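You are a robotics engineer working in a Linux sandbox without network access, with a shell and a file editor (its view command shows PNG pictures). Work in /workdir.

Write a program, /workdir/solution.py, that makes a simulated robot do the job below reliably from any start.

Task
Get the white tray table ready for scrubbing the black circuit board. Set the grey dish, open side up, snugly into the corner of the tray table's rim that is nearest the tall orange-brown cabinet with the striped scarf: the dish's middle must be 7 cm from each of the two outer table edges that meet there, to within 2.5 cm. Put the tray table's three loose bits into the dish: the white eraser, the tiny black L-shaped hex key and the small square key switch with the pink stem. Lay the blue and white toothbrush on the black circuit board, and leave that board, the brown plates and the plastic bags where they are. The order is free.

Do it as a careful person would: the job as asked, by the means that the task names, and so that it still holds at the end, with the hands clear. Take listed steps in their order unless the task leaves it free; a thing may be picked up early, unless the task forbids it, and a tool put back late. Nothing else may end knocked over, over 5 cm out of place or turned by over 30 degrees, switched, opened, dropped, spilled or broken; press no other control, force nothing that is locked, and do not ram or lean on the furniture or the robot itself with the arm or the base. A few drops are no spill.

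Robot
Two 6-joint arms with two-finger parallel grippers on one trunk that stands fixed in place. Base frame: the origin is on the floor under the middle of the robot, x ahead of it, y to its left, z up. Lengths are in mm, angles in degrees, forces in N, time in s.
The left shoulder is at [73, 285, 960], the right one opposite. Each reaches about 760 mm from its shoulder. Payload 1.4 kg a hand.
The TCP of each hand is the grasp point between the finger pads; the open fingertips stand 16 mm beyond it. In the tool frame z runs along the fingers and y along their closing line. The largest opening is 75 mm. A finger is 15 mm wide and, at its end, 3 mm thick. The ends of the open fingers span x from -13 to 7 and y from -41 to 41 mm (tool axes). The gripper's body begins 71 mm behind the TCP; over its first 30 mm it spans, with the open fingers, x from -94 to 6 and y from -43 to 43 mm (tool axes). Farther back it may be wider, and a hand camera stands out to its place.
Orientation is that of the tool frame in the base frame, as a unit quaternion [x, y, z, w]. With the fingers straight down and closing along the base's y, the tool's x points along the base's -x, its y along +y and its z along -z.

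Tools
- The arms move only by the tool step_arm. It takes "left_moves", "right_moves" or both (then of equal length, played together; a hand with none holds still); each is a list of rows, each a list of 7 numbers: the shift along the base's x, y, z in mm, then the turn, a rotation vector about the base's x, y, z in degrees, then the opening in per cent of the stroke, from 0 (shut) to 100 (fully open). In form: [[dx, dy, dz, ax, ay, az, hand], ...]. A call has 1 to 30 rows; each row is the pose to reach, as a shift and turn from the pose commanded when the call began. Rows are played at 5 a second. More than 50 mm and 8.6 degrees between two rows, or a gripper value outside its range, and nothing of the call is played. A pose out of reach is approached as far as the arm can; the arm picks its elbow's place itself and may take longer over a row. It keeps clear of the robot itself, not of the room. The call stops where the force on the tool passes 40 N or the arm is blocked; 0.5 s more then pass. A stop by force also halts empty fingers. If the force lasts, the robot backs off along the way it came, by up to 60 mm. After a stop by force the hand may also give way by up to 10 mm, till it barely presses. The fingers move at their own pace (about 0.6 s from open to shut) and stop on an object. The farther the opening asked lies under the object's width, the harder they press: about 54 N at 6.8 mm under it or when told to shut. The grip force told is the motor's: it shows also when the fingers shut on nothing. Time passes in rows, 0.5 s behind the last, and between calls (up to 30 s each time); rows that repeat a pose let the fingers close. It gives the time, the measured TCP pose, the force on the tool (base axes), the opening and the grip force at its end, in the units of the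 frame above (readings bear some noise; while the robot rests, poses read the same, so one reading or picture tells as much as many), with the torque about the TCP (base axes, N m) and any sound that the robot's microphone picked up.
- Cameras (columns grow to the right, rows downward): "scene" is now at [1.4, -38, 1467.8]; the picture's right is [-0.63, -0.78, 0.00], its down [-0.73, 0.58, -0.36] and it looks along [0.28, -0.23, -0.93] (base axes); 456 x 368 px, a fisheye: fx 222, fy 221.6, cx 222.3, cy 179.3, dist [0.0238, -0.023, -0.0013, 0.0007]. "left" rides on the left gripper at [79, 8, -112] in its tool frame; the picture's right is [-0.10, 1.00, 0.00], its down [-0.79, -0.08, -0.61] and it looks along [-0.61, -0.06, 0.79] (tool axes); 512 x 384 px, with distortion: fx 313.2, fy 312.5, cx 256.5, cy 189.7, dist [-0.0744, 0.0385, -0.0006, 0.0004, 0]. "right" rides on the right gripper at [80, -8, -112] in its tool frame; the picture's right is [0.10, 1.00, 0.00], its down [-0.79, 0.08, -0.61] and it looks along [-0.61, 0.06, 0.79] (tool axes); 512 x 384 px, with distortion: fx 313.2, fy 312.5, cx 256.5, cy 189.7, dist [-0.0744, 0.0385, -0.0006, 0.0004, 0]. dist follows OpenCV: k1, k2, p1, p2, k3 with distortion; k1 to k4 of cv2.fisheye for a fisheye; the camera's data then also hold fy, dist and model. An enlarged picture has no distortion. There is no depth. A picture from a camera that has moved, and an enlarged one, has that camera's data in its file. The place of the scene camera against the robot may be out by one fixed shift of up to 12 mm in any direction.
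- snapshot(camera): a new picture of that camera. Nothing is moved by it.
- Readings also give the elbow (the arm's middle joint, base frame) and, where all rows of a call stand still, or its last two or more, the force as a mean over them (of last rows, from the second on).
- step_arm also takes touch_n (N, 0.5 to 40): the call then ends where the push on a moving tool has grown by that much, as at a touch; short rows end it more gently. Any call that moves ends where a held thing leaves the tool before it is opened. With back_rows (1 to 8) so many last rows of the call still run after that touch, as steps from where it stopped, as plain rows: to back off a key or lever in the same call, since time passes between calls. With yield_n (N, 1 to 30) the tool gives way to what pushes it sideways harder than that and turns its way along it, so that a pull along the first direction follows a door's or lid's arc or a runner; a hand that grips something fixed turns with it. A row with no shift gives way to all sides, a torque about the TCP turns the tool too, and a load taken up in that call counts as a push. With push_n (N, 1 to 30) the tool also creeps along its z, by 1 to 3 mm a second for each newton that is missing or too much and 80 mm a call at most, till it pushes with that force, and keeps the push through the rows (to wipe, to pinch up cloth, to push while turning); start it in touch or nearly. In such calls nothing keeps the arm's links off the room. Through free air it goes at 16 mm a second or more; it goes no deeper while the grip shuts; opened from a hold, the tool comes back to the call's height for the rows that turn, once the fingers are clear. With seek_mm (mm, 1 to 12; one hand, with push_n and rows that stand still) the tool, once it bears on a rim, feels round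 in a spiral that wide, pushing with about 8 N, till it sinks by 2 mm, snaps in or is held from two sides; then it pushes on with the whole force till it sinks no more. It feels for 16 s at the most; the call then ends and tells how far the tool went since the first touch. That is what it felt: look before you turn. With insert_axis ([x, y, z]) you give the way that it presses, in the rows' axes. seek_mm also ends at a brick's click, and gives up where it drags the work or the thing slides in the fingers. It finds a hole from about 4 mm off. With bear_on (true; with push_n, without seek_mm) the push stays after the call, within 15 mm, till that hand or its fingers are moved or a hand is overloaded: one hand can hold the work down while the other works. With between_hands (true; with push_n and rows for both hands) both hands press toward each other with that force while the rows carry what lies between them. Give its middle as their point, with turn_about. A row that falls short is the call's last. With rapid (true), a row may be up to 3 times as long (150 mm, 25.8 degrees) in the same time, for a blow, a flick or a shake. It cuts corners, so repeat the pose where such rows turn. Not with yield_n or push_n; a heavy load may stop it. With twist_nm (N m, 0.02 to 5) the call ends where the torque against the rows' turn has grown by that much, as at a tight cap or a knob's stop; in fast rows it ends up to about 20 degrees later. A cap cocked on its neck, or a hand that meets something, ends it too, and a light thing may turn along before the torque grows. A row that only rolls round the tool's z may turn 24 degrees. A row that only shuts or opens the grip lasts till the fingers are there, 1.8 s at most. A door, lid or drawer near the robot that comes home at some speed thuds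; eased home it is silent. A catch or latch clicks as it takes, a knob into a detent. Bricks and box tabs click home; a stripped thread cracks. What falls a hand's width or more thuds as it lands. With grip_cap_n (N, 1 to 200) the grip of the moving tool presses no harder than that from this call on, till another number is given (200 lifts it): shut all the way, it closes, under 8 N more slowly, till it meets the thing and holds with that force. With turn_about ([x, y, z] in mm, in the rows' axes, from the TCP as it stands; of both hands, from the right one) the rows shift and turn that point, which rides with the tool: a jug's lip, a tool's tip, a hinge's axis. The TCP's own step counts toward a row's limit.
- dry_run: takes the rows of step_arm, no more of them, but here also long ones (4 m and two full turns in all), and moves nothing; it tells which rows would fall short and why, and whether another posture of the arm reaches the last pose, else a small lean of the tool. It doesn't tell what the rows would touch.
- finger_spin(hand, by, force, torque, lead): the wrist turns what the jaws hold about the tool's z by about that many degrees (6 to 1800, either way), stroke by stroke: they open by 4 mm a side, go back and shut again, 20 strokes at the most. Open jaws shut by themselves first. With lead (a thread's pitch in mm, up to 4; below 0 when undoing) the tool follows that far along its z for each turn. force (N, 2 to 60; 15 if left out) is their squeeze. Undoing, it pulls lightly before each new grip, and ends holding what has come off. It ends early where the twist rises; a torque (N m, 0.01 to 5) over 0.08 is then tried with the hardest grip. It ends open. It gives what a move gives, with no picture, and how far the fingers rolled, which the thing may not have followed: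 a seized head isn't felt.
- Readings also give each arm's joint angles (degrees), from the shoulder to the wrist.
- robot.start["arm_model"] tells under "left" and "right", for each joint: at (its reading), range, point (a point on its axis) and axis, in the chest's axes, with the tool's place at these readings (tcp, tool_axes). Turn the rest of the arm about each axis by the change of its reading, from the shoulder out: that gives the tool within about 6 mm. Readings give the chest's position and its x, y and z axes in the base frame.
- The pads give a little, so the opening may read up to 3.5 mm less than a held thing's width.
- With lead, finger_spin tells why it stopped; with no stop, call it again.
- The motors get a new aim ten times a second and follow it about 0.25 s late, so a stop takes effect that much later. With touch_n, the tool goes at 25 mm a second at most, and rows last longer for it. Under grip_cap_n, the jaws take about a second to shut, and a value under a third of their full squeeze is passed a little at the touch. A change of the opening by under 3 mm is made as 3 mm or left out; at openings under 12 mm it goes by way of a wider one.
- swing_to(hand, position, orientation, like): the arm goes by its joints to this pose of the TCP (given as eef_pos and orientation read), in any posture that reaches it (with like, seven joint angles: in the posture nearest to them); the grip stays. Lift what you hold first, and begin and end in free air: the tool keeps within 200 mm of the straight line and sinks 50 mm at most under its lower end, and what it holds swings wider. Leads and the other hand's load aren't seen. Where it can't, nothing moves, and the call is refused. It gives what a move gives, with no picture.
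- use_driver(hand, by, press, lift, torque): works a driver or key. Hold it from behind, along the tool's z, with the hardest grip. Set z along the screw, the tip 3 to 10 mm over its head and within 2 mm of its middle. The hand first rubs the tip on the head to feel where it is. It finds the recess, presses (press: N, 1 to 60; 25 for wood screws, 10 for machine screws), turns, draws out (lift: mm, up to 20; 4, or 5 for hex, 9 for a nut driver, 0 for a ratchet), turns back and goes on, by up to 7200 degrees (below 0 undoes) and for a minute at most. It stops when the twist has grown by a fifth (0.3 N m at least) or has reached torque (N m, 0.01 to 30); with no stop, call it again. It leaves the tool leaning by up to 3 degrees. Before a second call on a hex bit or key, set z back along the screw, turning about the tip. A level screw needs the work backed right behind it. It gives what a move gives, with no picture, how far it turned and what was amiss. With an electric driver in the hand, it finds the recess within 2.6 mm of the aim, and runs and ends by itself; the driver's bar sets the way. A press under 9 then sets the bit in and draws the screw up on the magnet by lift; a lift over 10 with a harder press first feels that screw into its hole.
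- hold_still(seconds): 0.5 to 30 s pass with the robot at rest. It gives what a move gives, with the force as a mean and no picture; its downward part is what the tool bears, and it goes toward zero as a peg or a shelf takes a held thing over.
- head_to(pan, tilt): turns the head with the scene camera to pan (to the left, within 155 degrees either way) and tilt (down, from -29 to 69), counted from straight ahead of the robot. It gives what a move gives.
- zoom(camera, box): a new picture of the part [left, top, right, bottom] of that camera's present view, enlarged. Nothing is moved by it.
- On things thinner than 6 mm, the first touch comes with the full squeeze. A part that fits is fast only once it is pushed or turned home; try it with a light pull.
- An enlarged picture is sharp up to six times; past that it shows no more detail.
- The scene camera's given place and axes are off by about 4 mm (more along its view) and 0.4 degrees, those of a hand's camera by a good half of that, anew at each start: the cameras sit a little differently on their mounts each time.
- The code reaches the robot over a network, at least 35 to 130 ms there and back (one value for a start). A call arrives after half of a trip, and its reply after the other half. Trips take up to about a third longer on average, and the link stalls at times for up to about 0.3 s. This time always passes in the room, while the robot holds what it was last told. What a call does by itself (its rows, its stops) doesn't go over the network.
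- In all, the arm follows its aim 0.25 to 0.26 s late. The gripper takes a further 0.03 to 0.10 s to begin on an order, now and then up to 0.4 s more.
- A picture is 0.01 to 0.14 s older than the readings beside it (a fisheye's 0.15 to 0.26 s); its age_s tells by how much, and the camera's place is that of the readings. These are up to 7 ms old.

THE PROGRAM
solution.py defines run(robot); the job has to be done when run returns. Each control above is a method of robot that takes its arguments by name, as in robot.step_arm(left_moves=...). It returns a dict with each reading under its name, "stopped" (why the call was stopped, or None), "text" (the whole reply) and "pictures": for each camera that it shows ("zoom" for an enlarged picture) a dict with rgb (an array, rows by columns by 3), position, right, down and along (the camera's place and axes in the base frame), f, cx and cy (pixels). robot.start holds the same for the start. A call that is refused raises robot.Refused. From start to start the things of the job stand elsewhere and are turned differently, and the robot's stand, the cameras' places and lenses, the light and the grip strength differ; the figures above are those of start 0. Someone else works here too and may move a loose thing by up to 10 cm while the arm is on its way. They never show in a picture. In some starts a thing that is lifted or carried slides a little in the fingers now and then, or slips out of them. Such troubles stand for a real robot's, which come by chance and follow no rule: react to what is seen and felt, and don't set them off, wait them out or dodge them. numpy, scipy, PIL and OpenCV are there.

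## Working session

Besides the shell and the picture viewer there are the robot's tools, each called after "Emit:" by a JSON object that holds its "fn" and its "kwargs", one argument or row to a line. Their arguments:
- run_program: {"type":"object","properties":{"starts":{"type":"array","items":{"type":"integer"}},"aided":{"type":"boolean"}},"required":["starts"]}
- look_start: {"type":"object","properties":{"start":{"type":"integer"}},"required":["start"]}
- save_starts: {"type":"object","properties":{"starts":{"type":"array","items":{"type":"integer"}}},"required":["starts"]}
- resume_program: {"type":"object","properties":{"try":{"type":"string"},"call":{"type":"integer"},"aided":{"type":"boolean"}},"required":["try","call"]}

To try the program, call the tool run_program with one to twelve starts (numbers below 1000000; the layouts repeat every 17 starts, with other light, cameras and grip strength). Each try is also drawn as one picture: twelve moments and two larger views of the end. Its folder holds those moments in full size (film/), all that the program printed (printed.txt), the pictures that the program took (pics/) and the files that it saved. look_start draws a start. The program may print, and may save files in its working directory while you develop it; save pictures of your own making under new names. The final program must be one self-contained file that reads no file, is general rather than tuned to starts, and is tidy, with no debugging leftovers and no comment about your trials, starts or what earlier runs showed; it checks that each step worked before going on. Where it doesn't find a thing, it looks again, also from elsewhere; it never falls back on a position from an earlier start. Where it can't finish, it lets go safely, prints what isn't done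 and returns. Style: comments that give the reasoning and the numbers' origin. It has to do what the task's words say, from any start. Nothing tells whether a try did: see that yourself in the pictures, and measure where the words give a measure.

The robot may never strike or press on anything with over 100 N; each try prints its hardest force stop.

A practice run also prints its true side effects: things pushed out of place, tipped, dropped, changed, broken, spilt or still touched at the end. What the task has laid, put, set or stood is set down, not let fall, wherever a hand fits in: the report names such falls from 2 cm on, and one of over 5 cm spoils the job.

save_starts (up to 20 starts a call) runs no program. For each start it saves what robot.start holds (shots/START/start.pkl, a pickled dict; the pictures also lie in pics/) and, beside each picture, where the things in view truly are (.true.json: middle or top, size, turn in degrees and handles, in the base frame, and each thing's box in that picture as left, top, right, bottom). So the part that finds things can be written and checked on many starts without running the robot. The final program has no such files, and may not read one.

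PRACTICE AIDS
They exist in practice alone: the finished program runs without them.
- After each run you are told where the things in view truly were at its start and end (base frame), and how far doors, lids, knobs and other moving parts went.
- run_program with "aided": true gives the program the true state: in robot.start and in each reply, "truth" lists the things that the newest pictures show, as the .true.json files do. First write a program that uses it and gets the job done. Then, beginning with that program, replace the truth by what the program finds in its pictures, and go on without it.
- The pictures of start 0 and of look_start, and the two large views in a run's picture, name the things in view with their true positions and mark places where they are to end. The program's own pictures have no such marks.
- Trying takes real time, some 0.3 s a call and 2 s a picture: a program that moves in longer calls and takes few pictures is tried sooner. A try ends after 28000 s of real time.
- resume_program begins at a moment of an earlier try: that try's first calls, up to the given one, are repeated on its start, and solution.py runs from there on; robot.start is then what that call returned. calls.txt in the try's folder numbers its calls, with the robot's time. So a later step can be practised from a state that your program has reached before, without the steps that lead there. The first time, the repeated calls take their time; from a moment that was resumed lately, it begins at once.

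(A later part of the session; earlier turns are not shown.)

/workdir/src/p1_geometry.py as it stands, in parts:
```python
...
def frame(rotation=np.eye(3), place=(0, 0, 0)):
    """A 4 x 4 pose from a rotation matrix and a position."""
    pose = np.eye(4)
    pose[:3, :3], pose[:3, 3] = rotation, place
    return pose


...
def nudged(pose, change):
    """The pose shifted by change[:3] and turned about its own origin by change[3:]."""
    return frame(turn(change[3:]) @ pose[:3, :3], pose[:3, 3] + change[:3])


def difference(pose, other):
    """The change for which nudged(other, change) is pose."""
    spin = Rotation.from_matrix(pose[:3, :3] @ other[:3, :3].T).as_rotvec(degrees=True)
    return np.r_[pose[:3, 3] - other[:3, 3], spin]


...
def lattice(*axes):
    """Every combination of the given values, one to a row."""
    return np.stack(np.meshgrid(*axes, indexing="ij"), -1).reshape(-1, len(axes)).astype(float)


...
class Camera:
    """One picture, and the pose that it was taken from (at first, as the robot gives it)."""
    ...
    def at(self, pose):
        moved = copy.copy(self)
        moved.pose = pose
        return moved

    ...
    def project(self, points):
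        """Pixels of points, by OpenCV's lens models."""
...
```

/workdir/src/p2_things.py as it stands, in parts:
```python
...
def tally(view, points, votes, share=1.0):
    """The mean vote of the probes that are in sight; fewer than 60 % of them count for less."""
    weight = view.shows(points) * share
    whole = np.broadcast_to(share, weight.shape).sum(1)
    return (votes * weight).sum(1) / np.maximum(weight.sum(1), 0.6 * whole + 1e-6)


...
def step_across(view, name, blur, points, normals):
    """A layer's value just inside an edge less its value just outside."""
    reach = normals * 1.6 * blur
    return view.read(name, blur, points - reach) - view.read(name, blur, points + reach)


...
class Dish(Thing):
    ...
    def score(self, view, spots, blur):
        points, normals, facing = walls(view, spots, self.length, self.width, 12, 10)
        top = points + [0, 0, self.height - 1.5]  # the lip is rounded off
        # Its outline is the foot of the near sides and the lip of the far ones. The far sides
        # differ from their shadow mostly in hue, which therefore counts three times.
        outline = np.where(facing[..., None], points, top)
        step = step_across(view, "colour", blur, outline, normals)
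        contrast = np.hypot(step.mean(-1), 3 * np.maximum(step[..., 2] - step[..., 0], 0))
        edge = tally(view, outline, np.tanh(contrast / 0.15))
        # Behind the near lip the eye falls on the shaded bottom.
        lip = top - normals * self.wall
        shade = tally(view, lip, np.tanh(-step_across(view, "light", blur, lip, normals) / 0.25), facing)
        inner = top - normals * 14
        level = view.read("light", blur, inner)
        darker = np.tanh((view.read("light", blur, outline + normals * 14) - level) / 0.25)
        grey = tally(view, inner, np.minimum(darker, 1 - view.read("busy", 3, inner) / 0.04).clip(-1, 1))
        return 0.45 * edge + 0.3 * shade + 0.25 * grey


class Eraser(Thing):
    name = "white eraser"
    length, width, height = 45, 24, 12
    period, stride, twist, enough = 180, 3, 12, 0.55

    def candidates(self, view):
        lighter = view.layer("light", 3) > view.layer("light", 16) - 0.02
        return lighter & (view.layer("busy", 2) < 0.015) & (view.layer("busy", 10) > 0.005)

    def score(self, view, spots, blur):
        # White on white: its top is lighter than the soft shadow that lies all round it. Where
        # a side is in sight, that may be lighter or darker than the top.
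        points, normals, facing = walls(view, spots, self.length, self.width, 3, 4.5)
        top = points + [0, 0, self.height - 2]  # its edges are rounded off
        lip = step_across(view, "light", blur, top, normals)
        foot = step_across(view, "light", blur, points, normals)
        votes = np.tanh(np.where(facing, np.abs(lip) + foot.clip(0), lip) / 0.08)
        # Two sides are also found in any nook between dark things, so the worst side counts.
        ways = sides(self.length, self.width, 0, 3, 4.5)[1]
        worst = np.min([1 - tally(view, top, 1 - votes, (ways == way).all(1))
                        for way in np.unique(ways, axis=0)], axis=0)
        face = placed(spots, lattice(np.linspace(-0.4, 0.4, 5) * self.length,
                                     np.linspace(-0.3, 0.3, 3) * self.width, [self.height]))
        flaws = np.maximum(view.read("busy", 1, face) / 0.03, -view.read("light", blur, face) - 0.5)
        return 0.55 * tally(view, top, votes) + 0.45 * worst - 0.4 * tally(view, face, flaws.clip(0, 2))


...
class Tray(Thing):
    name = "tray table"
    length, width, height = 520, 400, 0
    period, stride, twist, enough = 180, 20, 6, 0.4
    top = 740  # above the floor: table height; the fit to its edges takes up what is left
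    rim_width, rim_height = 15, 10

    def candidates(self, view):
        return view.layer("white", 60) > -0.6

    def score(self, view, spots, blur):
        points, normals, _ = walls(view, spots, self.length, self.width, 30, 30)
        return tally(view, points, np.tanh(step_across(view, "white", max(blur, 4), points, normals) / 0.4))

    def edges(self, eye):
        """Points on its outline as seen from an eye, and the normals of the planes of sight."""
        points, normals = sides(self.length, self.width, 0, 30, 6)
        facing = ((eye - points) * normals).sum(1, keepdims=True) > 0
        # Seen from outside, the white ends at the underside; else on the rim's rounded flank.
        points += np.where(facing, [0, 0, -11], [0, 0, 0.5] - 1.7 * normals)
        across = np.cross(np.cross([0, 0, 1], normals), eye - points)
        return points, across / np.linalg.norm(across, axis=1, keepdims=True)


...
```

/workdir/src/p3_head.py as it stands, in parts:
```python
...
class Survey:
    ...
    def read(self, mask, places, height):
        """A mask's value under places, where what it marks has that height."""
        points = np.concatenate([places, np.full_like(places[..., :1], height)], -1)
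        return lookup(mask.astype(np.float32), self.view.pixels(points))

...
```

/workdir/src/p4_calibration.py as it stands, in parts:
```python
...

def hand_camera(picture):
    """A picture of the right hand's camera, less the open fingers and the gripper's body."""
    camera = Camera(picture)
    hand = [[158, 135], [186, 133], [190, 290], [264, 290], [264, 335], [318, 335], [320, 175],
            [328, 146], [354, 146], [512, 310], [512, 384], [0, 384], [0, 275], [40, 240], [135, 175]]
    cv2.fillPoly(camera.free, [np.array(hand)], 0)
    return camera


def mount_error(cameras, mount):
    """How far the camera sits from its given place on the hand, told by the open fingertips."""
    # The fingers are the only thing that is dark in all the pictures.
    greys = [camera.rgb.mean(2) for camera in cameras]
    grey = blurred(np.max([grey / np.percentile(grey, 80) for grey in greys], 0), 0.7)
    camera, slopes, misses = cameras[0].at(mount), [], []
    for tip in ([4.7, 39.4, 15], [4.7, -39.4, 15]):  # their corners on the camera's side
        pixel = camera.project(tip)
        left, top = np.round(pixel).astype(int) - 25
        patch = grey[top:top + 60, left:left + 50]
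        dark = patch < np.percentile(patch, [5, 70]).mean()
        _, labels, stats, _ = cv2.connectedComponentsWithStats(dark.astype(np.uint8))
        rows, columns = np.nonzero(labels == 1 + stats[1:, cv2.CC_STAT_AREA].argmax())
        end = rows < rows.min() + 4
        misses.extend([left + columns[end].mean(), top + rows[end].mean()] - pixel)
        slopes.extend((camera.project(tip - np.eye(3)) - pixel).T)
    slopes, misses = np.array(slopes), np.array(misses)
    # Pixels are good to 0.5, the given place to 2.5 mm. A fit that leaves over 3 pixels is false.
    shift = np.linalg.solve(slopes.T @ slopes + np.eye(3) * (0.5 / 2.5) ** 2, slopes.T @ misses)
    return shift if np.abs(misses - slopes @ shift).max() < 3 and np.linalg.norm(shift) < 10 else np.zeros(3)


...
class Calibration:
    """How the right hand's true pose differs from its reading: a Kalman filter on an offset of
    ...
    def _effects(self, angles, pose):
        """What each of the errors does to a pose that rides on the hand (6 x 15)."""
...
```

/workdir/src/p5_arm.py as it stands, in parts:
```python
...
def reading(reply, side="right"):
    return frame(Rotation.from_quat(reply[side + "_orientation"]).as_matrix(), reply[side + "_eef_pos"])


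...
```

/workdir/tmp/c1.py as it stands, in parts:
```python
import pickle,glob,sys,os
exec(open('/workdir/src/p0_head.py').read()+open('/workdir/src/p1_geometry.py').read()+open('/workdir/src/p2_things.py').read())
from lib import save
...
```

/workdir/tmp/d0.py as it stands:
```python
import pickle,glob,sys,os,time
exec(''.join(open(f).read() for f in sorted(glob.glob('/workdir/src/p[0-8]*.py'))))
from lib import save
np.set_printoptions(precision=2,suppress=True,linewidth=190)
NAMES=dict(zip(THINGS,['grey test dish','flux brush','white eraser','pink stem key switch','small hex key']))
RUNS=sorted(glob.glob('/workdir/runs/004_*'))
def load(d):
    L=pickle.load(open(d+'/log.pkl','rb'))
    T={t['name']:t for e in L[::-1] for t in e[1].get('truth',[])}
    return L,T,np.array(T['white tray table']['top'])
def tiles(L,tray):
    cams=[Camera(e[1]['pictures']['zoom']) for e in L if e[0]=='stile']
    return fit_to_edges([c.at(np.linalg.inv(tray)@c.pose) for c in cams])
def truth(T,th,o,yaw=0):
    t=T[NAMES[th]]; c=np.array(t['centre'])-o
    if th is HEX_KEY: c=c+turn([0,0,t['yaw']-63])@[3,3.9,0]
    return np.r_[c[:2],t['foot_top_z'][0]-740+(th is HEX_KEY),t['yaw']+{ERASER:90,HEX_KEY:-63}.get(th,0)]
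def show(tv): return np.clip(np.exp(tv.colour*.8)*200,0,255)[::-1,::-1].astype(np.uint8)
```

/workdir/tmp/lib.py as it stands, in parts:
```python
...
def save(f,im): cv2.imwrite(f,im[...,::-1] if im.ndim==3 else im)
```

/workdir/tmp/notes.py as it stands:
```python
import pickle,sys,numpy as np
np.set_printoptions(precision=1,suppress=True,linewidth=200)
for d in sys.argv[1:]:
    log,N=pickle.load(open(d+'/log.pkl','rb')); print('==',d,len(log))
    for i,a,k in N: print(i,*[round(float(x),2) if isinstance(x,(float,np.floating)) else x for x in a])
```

```bash
cd /workdir; python tmp/notes.py runs/005_start3 runs/005_start8
```

```text
== runs/005_start3 69
18 cal 0.85
18 cal 0.61
18 cal 0.95
18 cal 0.77
18 cal 0.64
18 key [-151.1  -24.9    0.   153.8]
20 hover [-150.3  -20.    45.2] [ 3.7  0.9 -1. ] 75.0 0.0 [-0.8 -0.2  0.1]
21 seen [-150.6  -25.2    0.   153.1] 0.9
22 goal [-149.9  -19.4    6. ]
23 move [-144.   -17.5   14.6] [0.2 0.7 1.7] 24.3 0.0 [ 0.6 -1.3 -0.1]
24 move [-150.3  -19.1    5.3] [ 0.4 -0.2  0.5] 24.3 0.1 [ 0.1  0.2 -0.1]
25 move [-150.3  -19.1    5.2] [0.6 0.7 1.1] 24.3 0.1 [ 0.1  0.2 -0.1]
27   down [-150.4  -19.1    4. ] [0.9 0.1 1.3] 24.3 0.1 [ 0.1  0.2 -0.1]
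28   down [-150.4  -19.4    1.6] [-0.3  0.7  2.2] 24.3 0.1 [-0.   0.2 -0.1]
29   down [-150.4  -19.5   -0.1] [-0.5  0.2  0.7] 24.3 0.0 [ 0.   0.3 -0.1]
30   down [-150.2  -19.3   -0.4] [0.7 0.  3.2] 24.3 0.1 [-0.   0.2 -0.1]
31   down [-150.2  -19.2   -0.5] [-0.5 -0.6  4.3] 24.1 0.2 [-0.   0.2 -0.1]
32   down [-150.6  -19.1   -0.9] [-2.3 -0.2  6.4] 24.1 0.0 [-0.   0.2 -0.1]
33   down [-150.5  -19.1   -1. ] [-2.9 -1.8  5.9] 24.1 0.0 [-0.   0.2 -0.1]
34   down [-150.5  -19.2   -1.2] [-3.8 -1.1  8.1] 24.1 0.1 [ 0.1  0.3 -0.1]
35   down [-150.5  -19.2   -1.3] [-4.  -1.7  7.8] 24.1 0.1 [ 0.1  0.3 -0.1]
37 shut [-149.4  -18.4   -1.3] [-2.3 -0.5  7.9] 2.6 55.6 [ 0.2  0.2 -0.1]
39 lift [-154.1  -20.6    5.4] [ 3.9  0.6 -3.1] 2.6 54.7 [-0.1  0.9 -0.1]
40 lift [-154.6  -21.4   22.9] [-0.3 -0.3 -2.6] 2.6 56.0 [-0.4  0.7  0. ]
41 lift [-150.8  -20.3   25.4] [ 1.2  0.4 -1.7] 2.6 54.6 [-0.2  0.   0. ]
43 carry [-195.9 -127.5   29. ] [ 3.7  0.8 -1.2] 2.6 54.7 [ 0.1 -0.5 -0.2]
44 carry [-199.  -129.8   27.2] [ 2.2  0.8 -0.4] 2.6 55.2 [ 0.2 -0.3  0.2]
45 carry [-198.8 -129.9   27. ] [1.3 1.2 0.2] 2.6 55.0 [ 0.3 -0.3  0.1]
46 lower [-198.6 -129.3    4.5] [0.6 0.4 2. ] 2.6 54.8 [ 0.2 -0.6  0.2]
47 lower [-201.6 -129.4    0.5] [-0.3 -1.   2. ] 2.6 54.9 [ 0.3  0.1 -0.1]
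48 lower [-202.2 -130.     0.7] [-3.4 -0.1  2. ] 2.6 55.1 [-0.   0.4 -0.1]
49 open [-201.9 -130.     0.8] [-0.1  0.7  0.7] 20.6 0.1 [-0.   0.4 -0.1]
56 rim [-149.7 -192.8   17.5] [ 0.9 -0.6  1.4] 0.0 37.6 [0.1 0.1 0. ]
57   down [-149.8 -192.7   15.4] [0.5 0.1 1.5] 0.0 37.0 [ 0.1 -0.   0.1]
58   down [-150.7 -192.2   13.7] [-0.7 -0.5  2.5] 0.0 37.5 [0.1 0.1 0.1]
59   down [-151.2 -192.3   11.3] [-0.6 -0.7  1. ] 0.0 37.4 [0.1 0.2 0.1]
60   down [-150.8 -192.6   10. ] [-1.3 -0.9  0.6] 0.0 37.1 [0.1 0.1 0.1]
61   down [-150.4 -192.5    7.6] [0.9 0.2 1.3] 0.0 37.0 [0.1 0.1 0.1]
62   down [-149.6 -192.2    6.6] [-0.3  0.1  3.4] 0.0 37.9 [ 0.1 -0.   0.3]
63   down [-149.7 -192.4    6.4] [-1.8 -0.4  4.2] 0.0 37.3 [ 0.1 -0.   0.1]
64   down [-149.6 -192.5    6.3] [-1.9  0.1  5.6] 0.0 37.5 [ 0.1 -0.   0.1]
65   down [-149.5 -192.4    6.1] [-2.1 -0.2  7. ] 0.0 37.2 [-0.1 -0.   0.1]
66   down [-149.7 -192.3    5.9] [-2.9  0.5  7.4] 0.0 37.4 [-0.1 -0.   0. ]
67   down [-149.6 -192.2    5.7] [-3.5 -0.4  7.1] 0.0 38.3 [-0.1 -0.   0.1]
69 up [-149.1 -192.7   78. ] [ 2.  -1.5 -1.8] 0.0 37.2 [ 0.1  0.2 -0.2]
== runs/005_start8 47
18 cal 0.85
18 cal 0.6
18 cal 0.95
18 cal 0.72
18 cal 0.59
18 key [ 15.4 -26.2   0.  339.4]
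21 hover [ 15.2 -31.5  41.8] [ 2.1  1.4 -0.2] 75.0 0.1 [-0.2  0.1 -0.4]
22 seen [ 16.2 -29.5   0.  339.4] 0.93
23 goal [ 16.1 -35.4   6. ]
24 move [ 20.9 -34.4  17.1] [-1.3  0.1  1.4] 23.9 0.1 [ 0.5 -1.2 -0.2]
25 move [ 14.7 -35.4   3.2] [-3.3 -0.8  1.6] 23.9 0.0 [0.3 0.3 0.1]
26 move [ 14.8 -35.8   3.5] [-3.7 -0.5  1.1] 23.9 0.0 [-0.1  0.2  0.1]
28   down [ 14.9 -35.5   3.4] [-3.3 -1.5  1.9] 23.9 0.0 [0.  0.2 0.1]
29   down [ 16.3 -35.6   3.2] [-3.3 -1.2  1.4] 23.9 0.0 [ 0.1 -0.1  0. ]
30   down [ 16.4 -34.9   1.9] [-2.9 -0.3  1.6] 23.9 0.0 [ 0.1 -0.1  0. ]
31   down [ 16.5 -35.    1.7] [-4.  -1.7  2.6] 23.9 0.5 [ 0.1 -0.1  0. ]
32   down [ 16.5 -35.4   1.5] [-6.2 -1.9  3.7] 23.9 0.2 [ 0.1 -0.1  0. ]
33   down [ 16.3 -35.5   1.3] [-6.7 -1.5  5. ] 23.9 0.1 [ 0.1 -0.1  0. ]
34   down [ 16.3 -35.3   1.1] [-6.3 -1.6  5.2] 23.9 0.2 [ 0.1 -0.1  0. ]
35   down [ 16.4 -35.4   1. ] [-3.5 -0.5  6.6] 23.9 0.6 [ 0.1 -0.1  0. ]
36   down [ 16.4 -34.5   0.5] [-5.1 -1.   7. ] 23.9 0.3 [ 0.1 -0.   0.1]
38 shut [ 21.9 -34.3   1.1] [-4.3  0.   5.5] 2.3 58.5 [ 0.2 -1.4  0.1]
40 lift [ 11.8 -36.6   3.1] [ 2.3  0.9 -1.5] 2.3 57.7 [-0.5  1.2  0.2]
41 lift [  9.  -36.9  18.4] [-1.   0.5 -2.2] 2.3 57.9 [-0.5  1.8 -0.1]
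42 lift [ 16.7 -35.4  25.9] [ 1.4  0.5 -1.8] 2.3 58.1 [ 0.1  0.1 -0.1]
44 carry [-199.5 -122.    37.8] [ 2.5  1.3 -1.4] 2.3 58.2 [ 0.8 -0.6 -0.4]
45 carry [-196.  -129.3   29.7] [-0.6  1.4  2.3] 2.3 57.8 [ 0.4 -1.5  0.4]
46 carry [-202.8 -129.7   23.4] [-2.1  1.5  0.4] 2.3 57.8 [0.2 0.5 0.3]
```

```bash
cd /workdir/tmp; cat > e1.py <<'E'
from d0 import *
for d in sys.argv[1:]:
    log,N=pickle.load(open(d+'/log.pkl','rb')); S=log[0][2]
    cal=Calibration(S['arm_model']['right'],frame(np.array(S['chest axes']).T,S['chest position']))
    cmd=reading(S); q0=np.delete(S['right_joint angles'],2); print(d)
    for i,(n,kw,r) in enumerate(log):
        if n!='step_arm': continue
        if r['stopped']: print(r['text'][:900]); break
        row=np.array(kw['right_moves'][-1]); cmd=nudged(cmd,row[:6]); p=reading(r); q=np.delete(r['right_joint angles'],2)
        J=cal._effects(r['right_joint angles'],p)[:,:6]
        if i<29 or 37<i<49 or i in (50,51,52,53,54,55): print(i,'lag',np.linalg.solve(J,difference(p,cmd)),'dq',np.round(q-q0,1),'q',q.round()[1:4])
        q0=q
E
python e1.py ../runs/005_start3 ../runs/005_start8
```

```text
../runs/005_start3
1 lag [-0.11  0.3   0.61 -0.39 -0.39 -0.35] dq [ 0.1 -7.8 -1.8 10.5  0.   0.3] q [ -1. 102.  80.]
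8 lag [-0.32 -0.74  0.74 -0.06 -0.94 -0.57] dq [ 25.4  26.5 -10.8 -16.5   0.1  26.1] q [26. 91. 63.]
10 lag [ 0.34 -0.62 -0.2   0.1   0.09  0.51] dq [ -1.1   4.7   2.8  -8.8   0.7 -70.8] q [30. 94. 54.]
12 lag [-0.18  0.62 -0.07  0.06  0.12 -0.21] dq [ -0.9  10.8 -14.7   5.7  -0.9 118.6] q [41. 79. 60.]
14 lag [-0.28 -0.77  0.53  0.02 -0.18  0.25] dq [  8.8   6.6  -8.5 -18.2   5.  -51.3] q [48. 71. 42.]
16 lag [ 0.12  0.96 -0.47 -0.03  0.24  0.49] dq [ -7.6 -10.2  24.3   6.3  -4.2 -17.6] q [38. 95. 48.]
18 lag [ 0.01  0.92 -0.51  0.4  -0.36 -0.35] dq [ 0.2 -1.5  4.  -4.5  0.6 44.5] q [36. 99. 44.]
19 lag [ 0.29  0.89 -0.63  0.62  0.46 -0.27] dq [-0.3 -0.4  0.7 -0.7 -0.4  0.2] q [ 36. 100.  43.]
21 lag [ 0.19  0.47  0.26 -0.06  0.31 -0.26] dq [-0.1 -0.5  1.  -0.8 -0.3  0.1] q [ 35. 101.  42.]
22 lag [ 0.12 -0.72 -0.25  0.22  0.13 -0.23] dq [-0.4  4.1  0.9 -6.3 -0.8  0.4] q [ 39. 102.  36.]
23 lag [ 0.1  -0.57 -0.29  0.26  0.01 -0.12] dq [0.1 1.5 0.2 0.  0.1 0.1] q [ 41. 102.  36.]
24 lag [ 0.1  -0.37 -0.37  0.3  -0.12  0.  ] dq [0. 0. 0. 0. 0. 0.] q [ 41. 102.  36.]
26 lag [ 0.1  -0.5  -0.37  0.42 -0.12  0.  ] dq [ 0.   0.1  0.1 -0.2  0.   0. ] q [ 41. 102.  36.]
27 lag [ 0.1  -0.44 -0.4   0.45 -0.02  0.  ] dq [ 0.   0.4  0.  -0.3  0.   0. ] q [ 41. 102.  35.]
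28 lag [ 0.06 -0.4  -0.55  0.66 -0.08 -0.04] dq [ 0.   0.3  0.  -0.3  0.   0. ] q [ 42. 102.  35.]
38 lag [ 0.02  0.91 -0.23 -0.26 -0.4   0.02] dq [-0.1 -0.9  0.1  1.8  0.   0. ] q [ 41. 102.  36.]
39 lag [ 0.04  0.87  0.56 -0.27 -0.22  0.02] dq [ 0.1 -2.7 -0.2  2.7  0.5  0. ] q [ 38. 102.  39.]
40 lag [ 0.04  0.67  0.76 -0.2  -0.05 -0.  ] dq [ 0.  -0.2 -0.4 -0.1 -0.1  0. ] q [ 38. 101.  39.]
42 lag [ 0.23  0.7  -0.15 -0.11  0.67  0.39] dq [-16.  -11.3  18.3  -7.6  -0.3 -15.8] q [ 27. 120.  31.]
43 lag [ 0.21  0.29 -0.21  0.03  0.54  0.14] dq [-0.4  0.   0.7 -0.5 -0.1 -0.8] q [ 27. 120.  31.]
44 lag [ 0.1  -0.07 -0.28  0.13  0.27 -0.09] dq [-0.1  0.   0.1 -0.1 -0.1  0. ] q [ 27. 120.  31.]
45 lag [ 0.11 -0.74 -0.11  0.1   0.05 -0.3 ] dq [ 0.1  3.5  1.2 -5.   0.1  0. ] q [ 30. 122.  26.]
46 lag [ 0.06 -0.63  0.24 -0.22 -0.2  -0.22] dq [0.  0.8 0.1 0.  0.  0.3] q [ 31. 122.  26.]
47 lag [ 0.07 -0.4   0.37 -0.14 -0.17 -0.09] dq [ 0.   0.1 -0.2  0.3  0.3  0. ] q [ 31. 121.  26.]
48 lag [ 0.07 -0.37  0.28 -0.08 -0.17 -0.09] dq [ 0.  -0.1  0.   0.  -0.1  0. ] q [ 31. 121.  26.]
50 lag [ 0.02  0.38  0.43 -0.12 -0.23  0.18] dq [-0.1 -1.2  0.   0.   0.   0. ] q [ 24. 119.  34.]
51 lag [ 0.05  0.45  0.33  0.04 -0.15  0.21] dq [0.  0.  0.  0.1 0.  0. ] q [ 24. 119.  34.]
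52 lag [ 0.21 -0.5   0.41 -0.35  0.25  0.11] dq [ -6.7  10.1 -16.6   5.9  -1.1 -34. ] q [ 34. 103.  40.]
53 lag [ 0.07 -0.61  0.44 -0.27 -0.16 -0.02] dq [0.3 0.6 0.  0.  0.6 0.5] q [ 35. 103.  40.]
54 lag [-0.09 -0.86  0.06  0.   -0.39 -0.18] dq [ 0.   2.4  0.6 -3.4  0.2 -0.1] q [ 37. 103.  37.]
55 lag [-0.16 -0.68 -0.11  0.07 -0.44 -0.28] dq [ 0.1  0.4  0.4 -0.3  0.2  0.1] q [ 38. 104.  37.]
../runs/005_start8
1 lag [ 0.12 -0.48  0.6  -0.24 -0.01  0.35] dq [-10.9   1.4  -9.6   8.8   0.4 -10.6] q [ -2. 102.  80.]
8 lag [-0.05 -0.86  0.96 -0.09 -0.36 -0.16] dq [ 24.8  26.   -8.1 -17.7  -0.5  24.1] q [24. 94. 62.]
10 lag [ 0.09 -0.3  -0.42  0.48 -0.19  0.18] dq [ -1.4   5.3   1.4  -7.4   0.4 -70.7] q [30. 95. 55.]
12 lag [-0.24  0.54 -0.36  0.36  0.1  -0.46] dq [ -0.3  10.1 -14.4   5.5  -0.1 119.2] q [40. 81. 60.]
14 lag [-0.16 -0.8   0.46  0.07  0.05  0.49] dq [  9.    5.8  -5.8 -20.5   4.8 -50.8] q [46. 75. 40.]
16 lag [ 0.08  0.88 -0.54  0.21  0.27  0.35] dq [ -8.2  -9.4  22.3   7.8  -4.3 -18.5] q [36. 97. 47.]
18 lag [-0.25 -0.97  0.65 -0.07 -0.49 -0.16] dq [  0.6  12.8 -21.4 -14.8  17.5  39.1] q [49. 76. 33.]
19 lag [ 0.06 -0.3  -0.13  0.09  0.16 -0.7 ] dq [-0.2  0.   0.1 -1.5 -2.5  0.6] q [49. 76. 31.]
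20 lag [ 0.2   0.2  -0.3  -0.01  0.45 -0.27] dq [-0.1  0.   0.2  0.1 -0.4  0.7] q [49. 76. 31.]
22 lag [ 0.18  0.3   0.24  0.19  0.19 -0.05] dq [-0.1  0.   0.8  0.  -0.3  0.2] q [49. 77. 31.]
23 lag [ 0.12 -0.82 -0.23  0.51  0.17  0.17] dq [-0.5  2.1  1.8 -6.3 -0.2 -0.8] q [51. 79. 25.]
24 lag [ 0.02 -0.59  0.07  0.15 -0.21  0.06] dq [ 0.   1.5  0.2 -0.2 -0.2 -0.3] q [53. 79. 25.]
25 lag [ 0.01 -0.43  0.33 -0.05 -0.23  0.02] dq [0.  0.  0.  0.  0.2 0. ] q [53. 79. 25.]
27 lag [ 0.01 -0.65  0.27  0.2  -0.36  0.01] dq [0.1 0.  0.  0.  0.  0.1] q [53. 79. 25.]
28 lag [-0.05 -0.79  0.13  0.21 -0.35  0.06] dq [-0.1  0.1  0.  -0.4  0.  -0.1] q [53. 79. 24.]
39 lag [ 0.06  0.58  0.23 -1.43  0.07 -0.27] dq [-0.1 -0.4 -0.4  3.3 -0.1  0. ] q [53. 78. 26.]
40 lag [ 0.13  1.16  0.33 -0.23  0.14 -0.14] dq [ 0.1 -1.7 -0.7  3.1  0.1  0.3] q [51. 78. 29.]
41 lag [ 0.08  1.11 -0.02  0.27  0.07 -0.01] dq [-0.1 -0.7 -0.2 -1.  -0.1  0. ] q [50. 77. 28.]
43 lag [ 0.06  0.4  -0.1   0.51  0.27  0.36] dq [ -7.  -43.   68.2 -27.3  -2.9  -6.2] q [  7. 146.   1.]
44 lag [-0.03 -0.71  0.24 -0.28  0.15 -0.01] dq [-1.6  1.9  1.  -3.9 -0.5 -2.4] q [  9. 147.  -3.]
45 lag [-0.1  -0.5   0.54 -0.4  -0.22 -0.33] dq [ 0.1  1.3 -0.1  0.7  0.   0. ] q [ 11. 146.  -2.]
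time_s: 69.4
left_eef_pos: [279.9, 260.5, 959.7]
left_orientation: [-0.001, 1.0, 0.005, 0.002]
left_ft_force: [-0.2, -0.4, 0.3]
left_moment: [-0.01, 0.02, -0.02]
left_opening: 75.0
left_grip_force: 0.0
left_joint angles: [8.9, -1.0, 0.0, 110.2, 70.7, 90.6, 9.0]
left_elbow: [74.9, 298.1, 1223.9]
right_eef_pos: [350.7, -273.1, 766.0]
right_orientation: [0.188, 0.952, -0.024, 0.239]
right_ft_force: [0.1, 0.4, 0.7]
right_moment: [-0.05, 0.03, -0.01]
right_opening: 2.3
right_grip_force: 58.3
right_joint angles: [7.7, 15.3, 0.0, 146.7, -7.6, 101.2, 27.4]
right_elbow: [149.0, -288.0, 1215.1]
right joints allow a turn about the tool's z of: [90.0, -150.0]
chest position: [-0.1, -0.0, 960.1]
chest axes: [[1.0, 0.0, 0.0], [0.0, 1.0, 0.0], [0.0, 0.0, 1.0]]
head pan, tilt: [0.1, 55.0]
stops so far: 1, the hardest at 40 N
stopped in row 3 (right hand): the force on the tool passed its limit at 40 N (
```

```bash
cd /workdir/tmp; python - <<'E'
from d0 import *
ims=[]
for d in RUNS:
    L,T,o=load(d); e=[e for e in L if e[0]=='hover:grey test dish'][0]; im=e[1]['pictures']['right']['rgb'].astype(float)
    ims.append(cv2.resize(np.clip(im*200/np.percentile(im,90),0,255).astype(np.uint8),(400,300)))
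save('a.png',np.vstack([np.hstack(ims[i:i+4]) for i in (0,4,8)])); print(RUNS)
E
```

```text
['/workdir/runs/004_start1', '/workdir/runs/004_start10', '/workdir/runs/004_start14', '/workdir/runs/004_start15', '/workdir/runs/004_start16', '/workdir/runs/004_start19', '/workdir/runs/004_start3', '/workdir/runs/004_start4', '/workdir/runs/004_start5', '/workdir/runs/004_start7', '/workdir/runs/004_start8', '/workdir/runs/004_start9']
```

View /workdir/tmp/a.png

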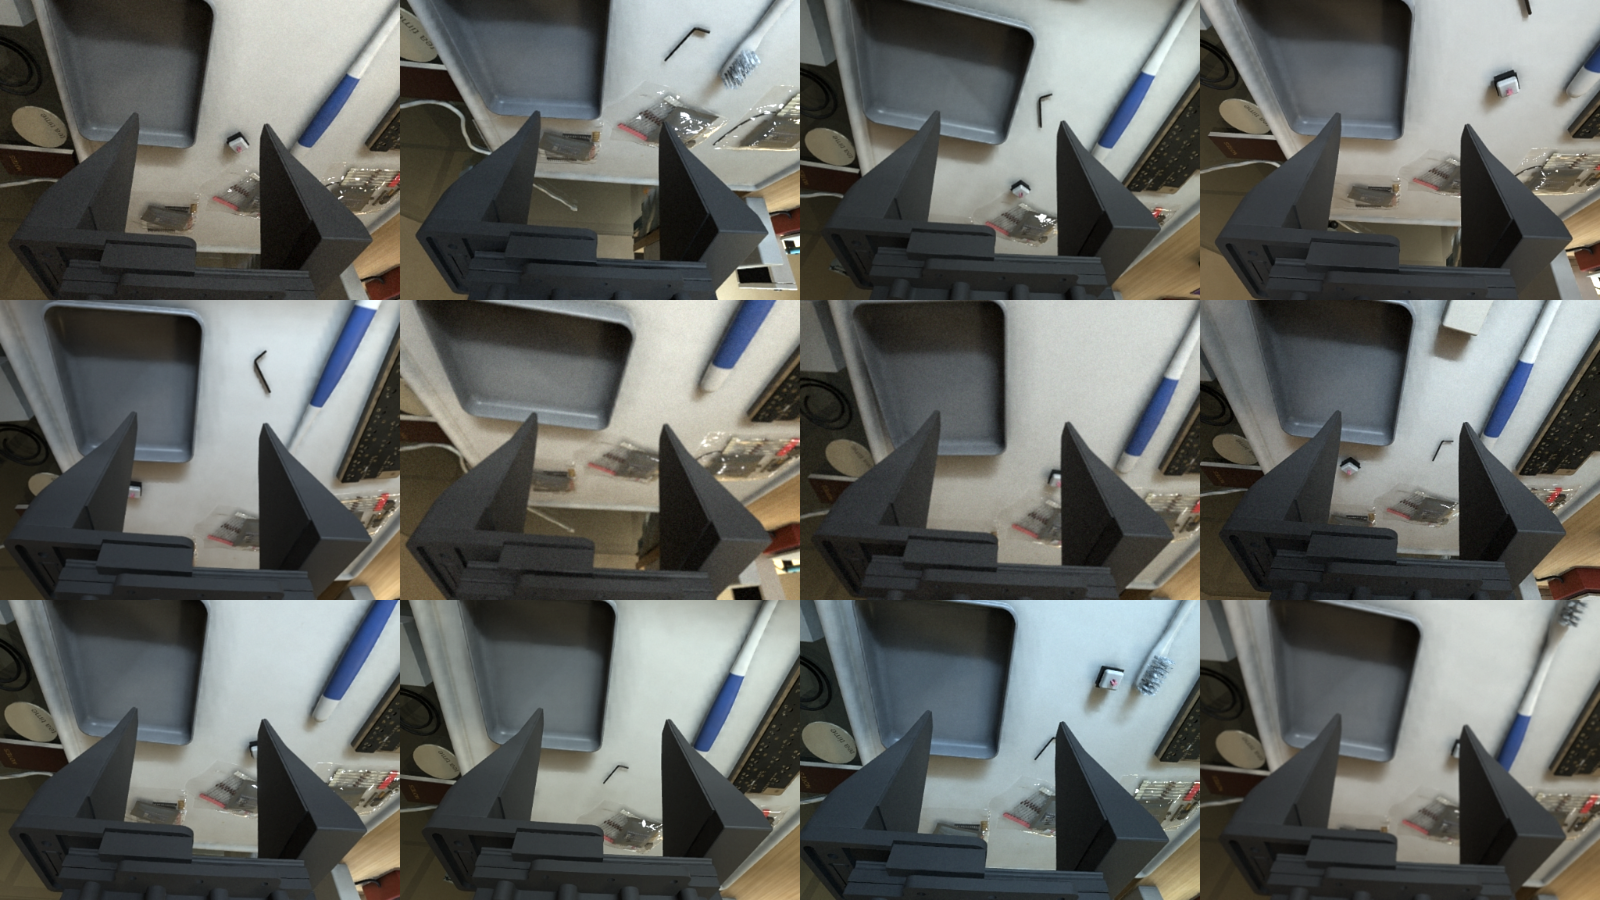

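```bash
cd /workdir/src; python - <<'E'
s=open('p2_things.py').read()
a=s.index('        edge = tally(view, outline, np.tanh(contrast / 0.15))'); b=s.index('class Eraser')
s=s[:a]+'''        # Behind the near lip the eye falls on the shaded bottom.
        lip = top - normals * self.wall
        shade = -step_across(view, "light", blur, lip, normals)
        edge = tally(view, np.hstack([outline, lip]), np.tanh(np.hstack([contrast / 0.15, shade / 0.25])),
                     np.hstack([np.ones(facing.shape), facing]))
        inner = top - normals * 14
        level = view.read("light", blur, inner)
        darker = np.tanh((view.read("light", blur, outline + normals * 14) - level) / 0.25)
        grey = tally(view, inner, np.minimum(darker, 1 - view.read("busy", 3, inner) / 0.04).clip(-1, 1))
        return 0.75 * edge + 0.25 * grey


'''+s[b:]
s=s.replace("rim_width, rim_height = 15, 10","rim_width, rim_height = 15, 7")
open('p2_things.py','w').write(s)
s=open('p4_calibration.py').read()
a=s.index('def hand_camera'); b=s.index('def mount_error')
s=s[:a]+'''def hand_camera(picture, mount, opening):
    """A picture of the right hand's camera, less its own fingers and the gripper's body."""
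    camera = Camera(picture)
    camera.free[288:] = 0
    # A finger's corners in the tool's frame, with 2 mm to spare; y counts from its pad.
    finger = np.r_[lattice((-9, 7), (-2, 5), [18]), lattice((-30, 7), (-2, 12), [-12]),
                   lattice((-55, 7), (-2, 30), [-58])] + [0, opening / 2, 0]
    for side in (1, -1):
        pixels = camera.at(mount).project(finger * [1, side, 1])
        cv2.fillConvexPoly(camera.free, cv2.convexHull(pixels.round().astype(np.int32)), 0)
    return camera


'''+s[b:]
open('p4_calibration.py','w').write(s)
E
cd ../tmp; python - <<'E'
from d0 import *
log,N=pickle.load(open('../runs/005_start8/log.pkl','rb')); S=log[0][2]; given=np.linalg.inv(reading(S))@Camera(S['pictures']['right']).pose
ims=[]
for n,kw,r in log:
    if n=='step_arm': op=r['right_opening']
    if n=='snapshot' and 'right' in r['pictures']:
        c=hand_camera(r['pictures']['right'],given,op); im=(255*(c.rgb/255)**.7).astype(np.uint8)
        cv2.drawContours(im,cv2.findContours(c.free,cv2.RETR_LIST,cv2.CHAIN_APPROX_NONE)[0],-1,(255,0,0),1); ims.append(im)
save('a.png',np.hstack([ims[5],ims[7],ims[9]]))
for d in RUNS:
    L,T,o=load(d); S=L[0][1]
E
```

```text
(no output)
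```

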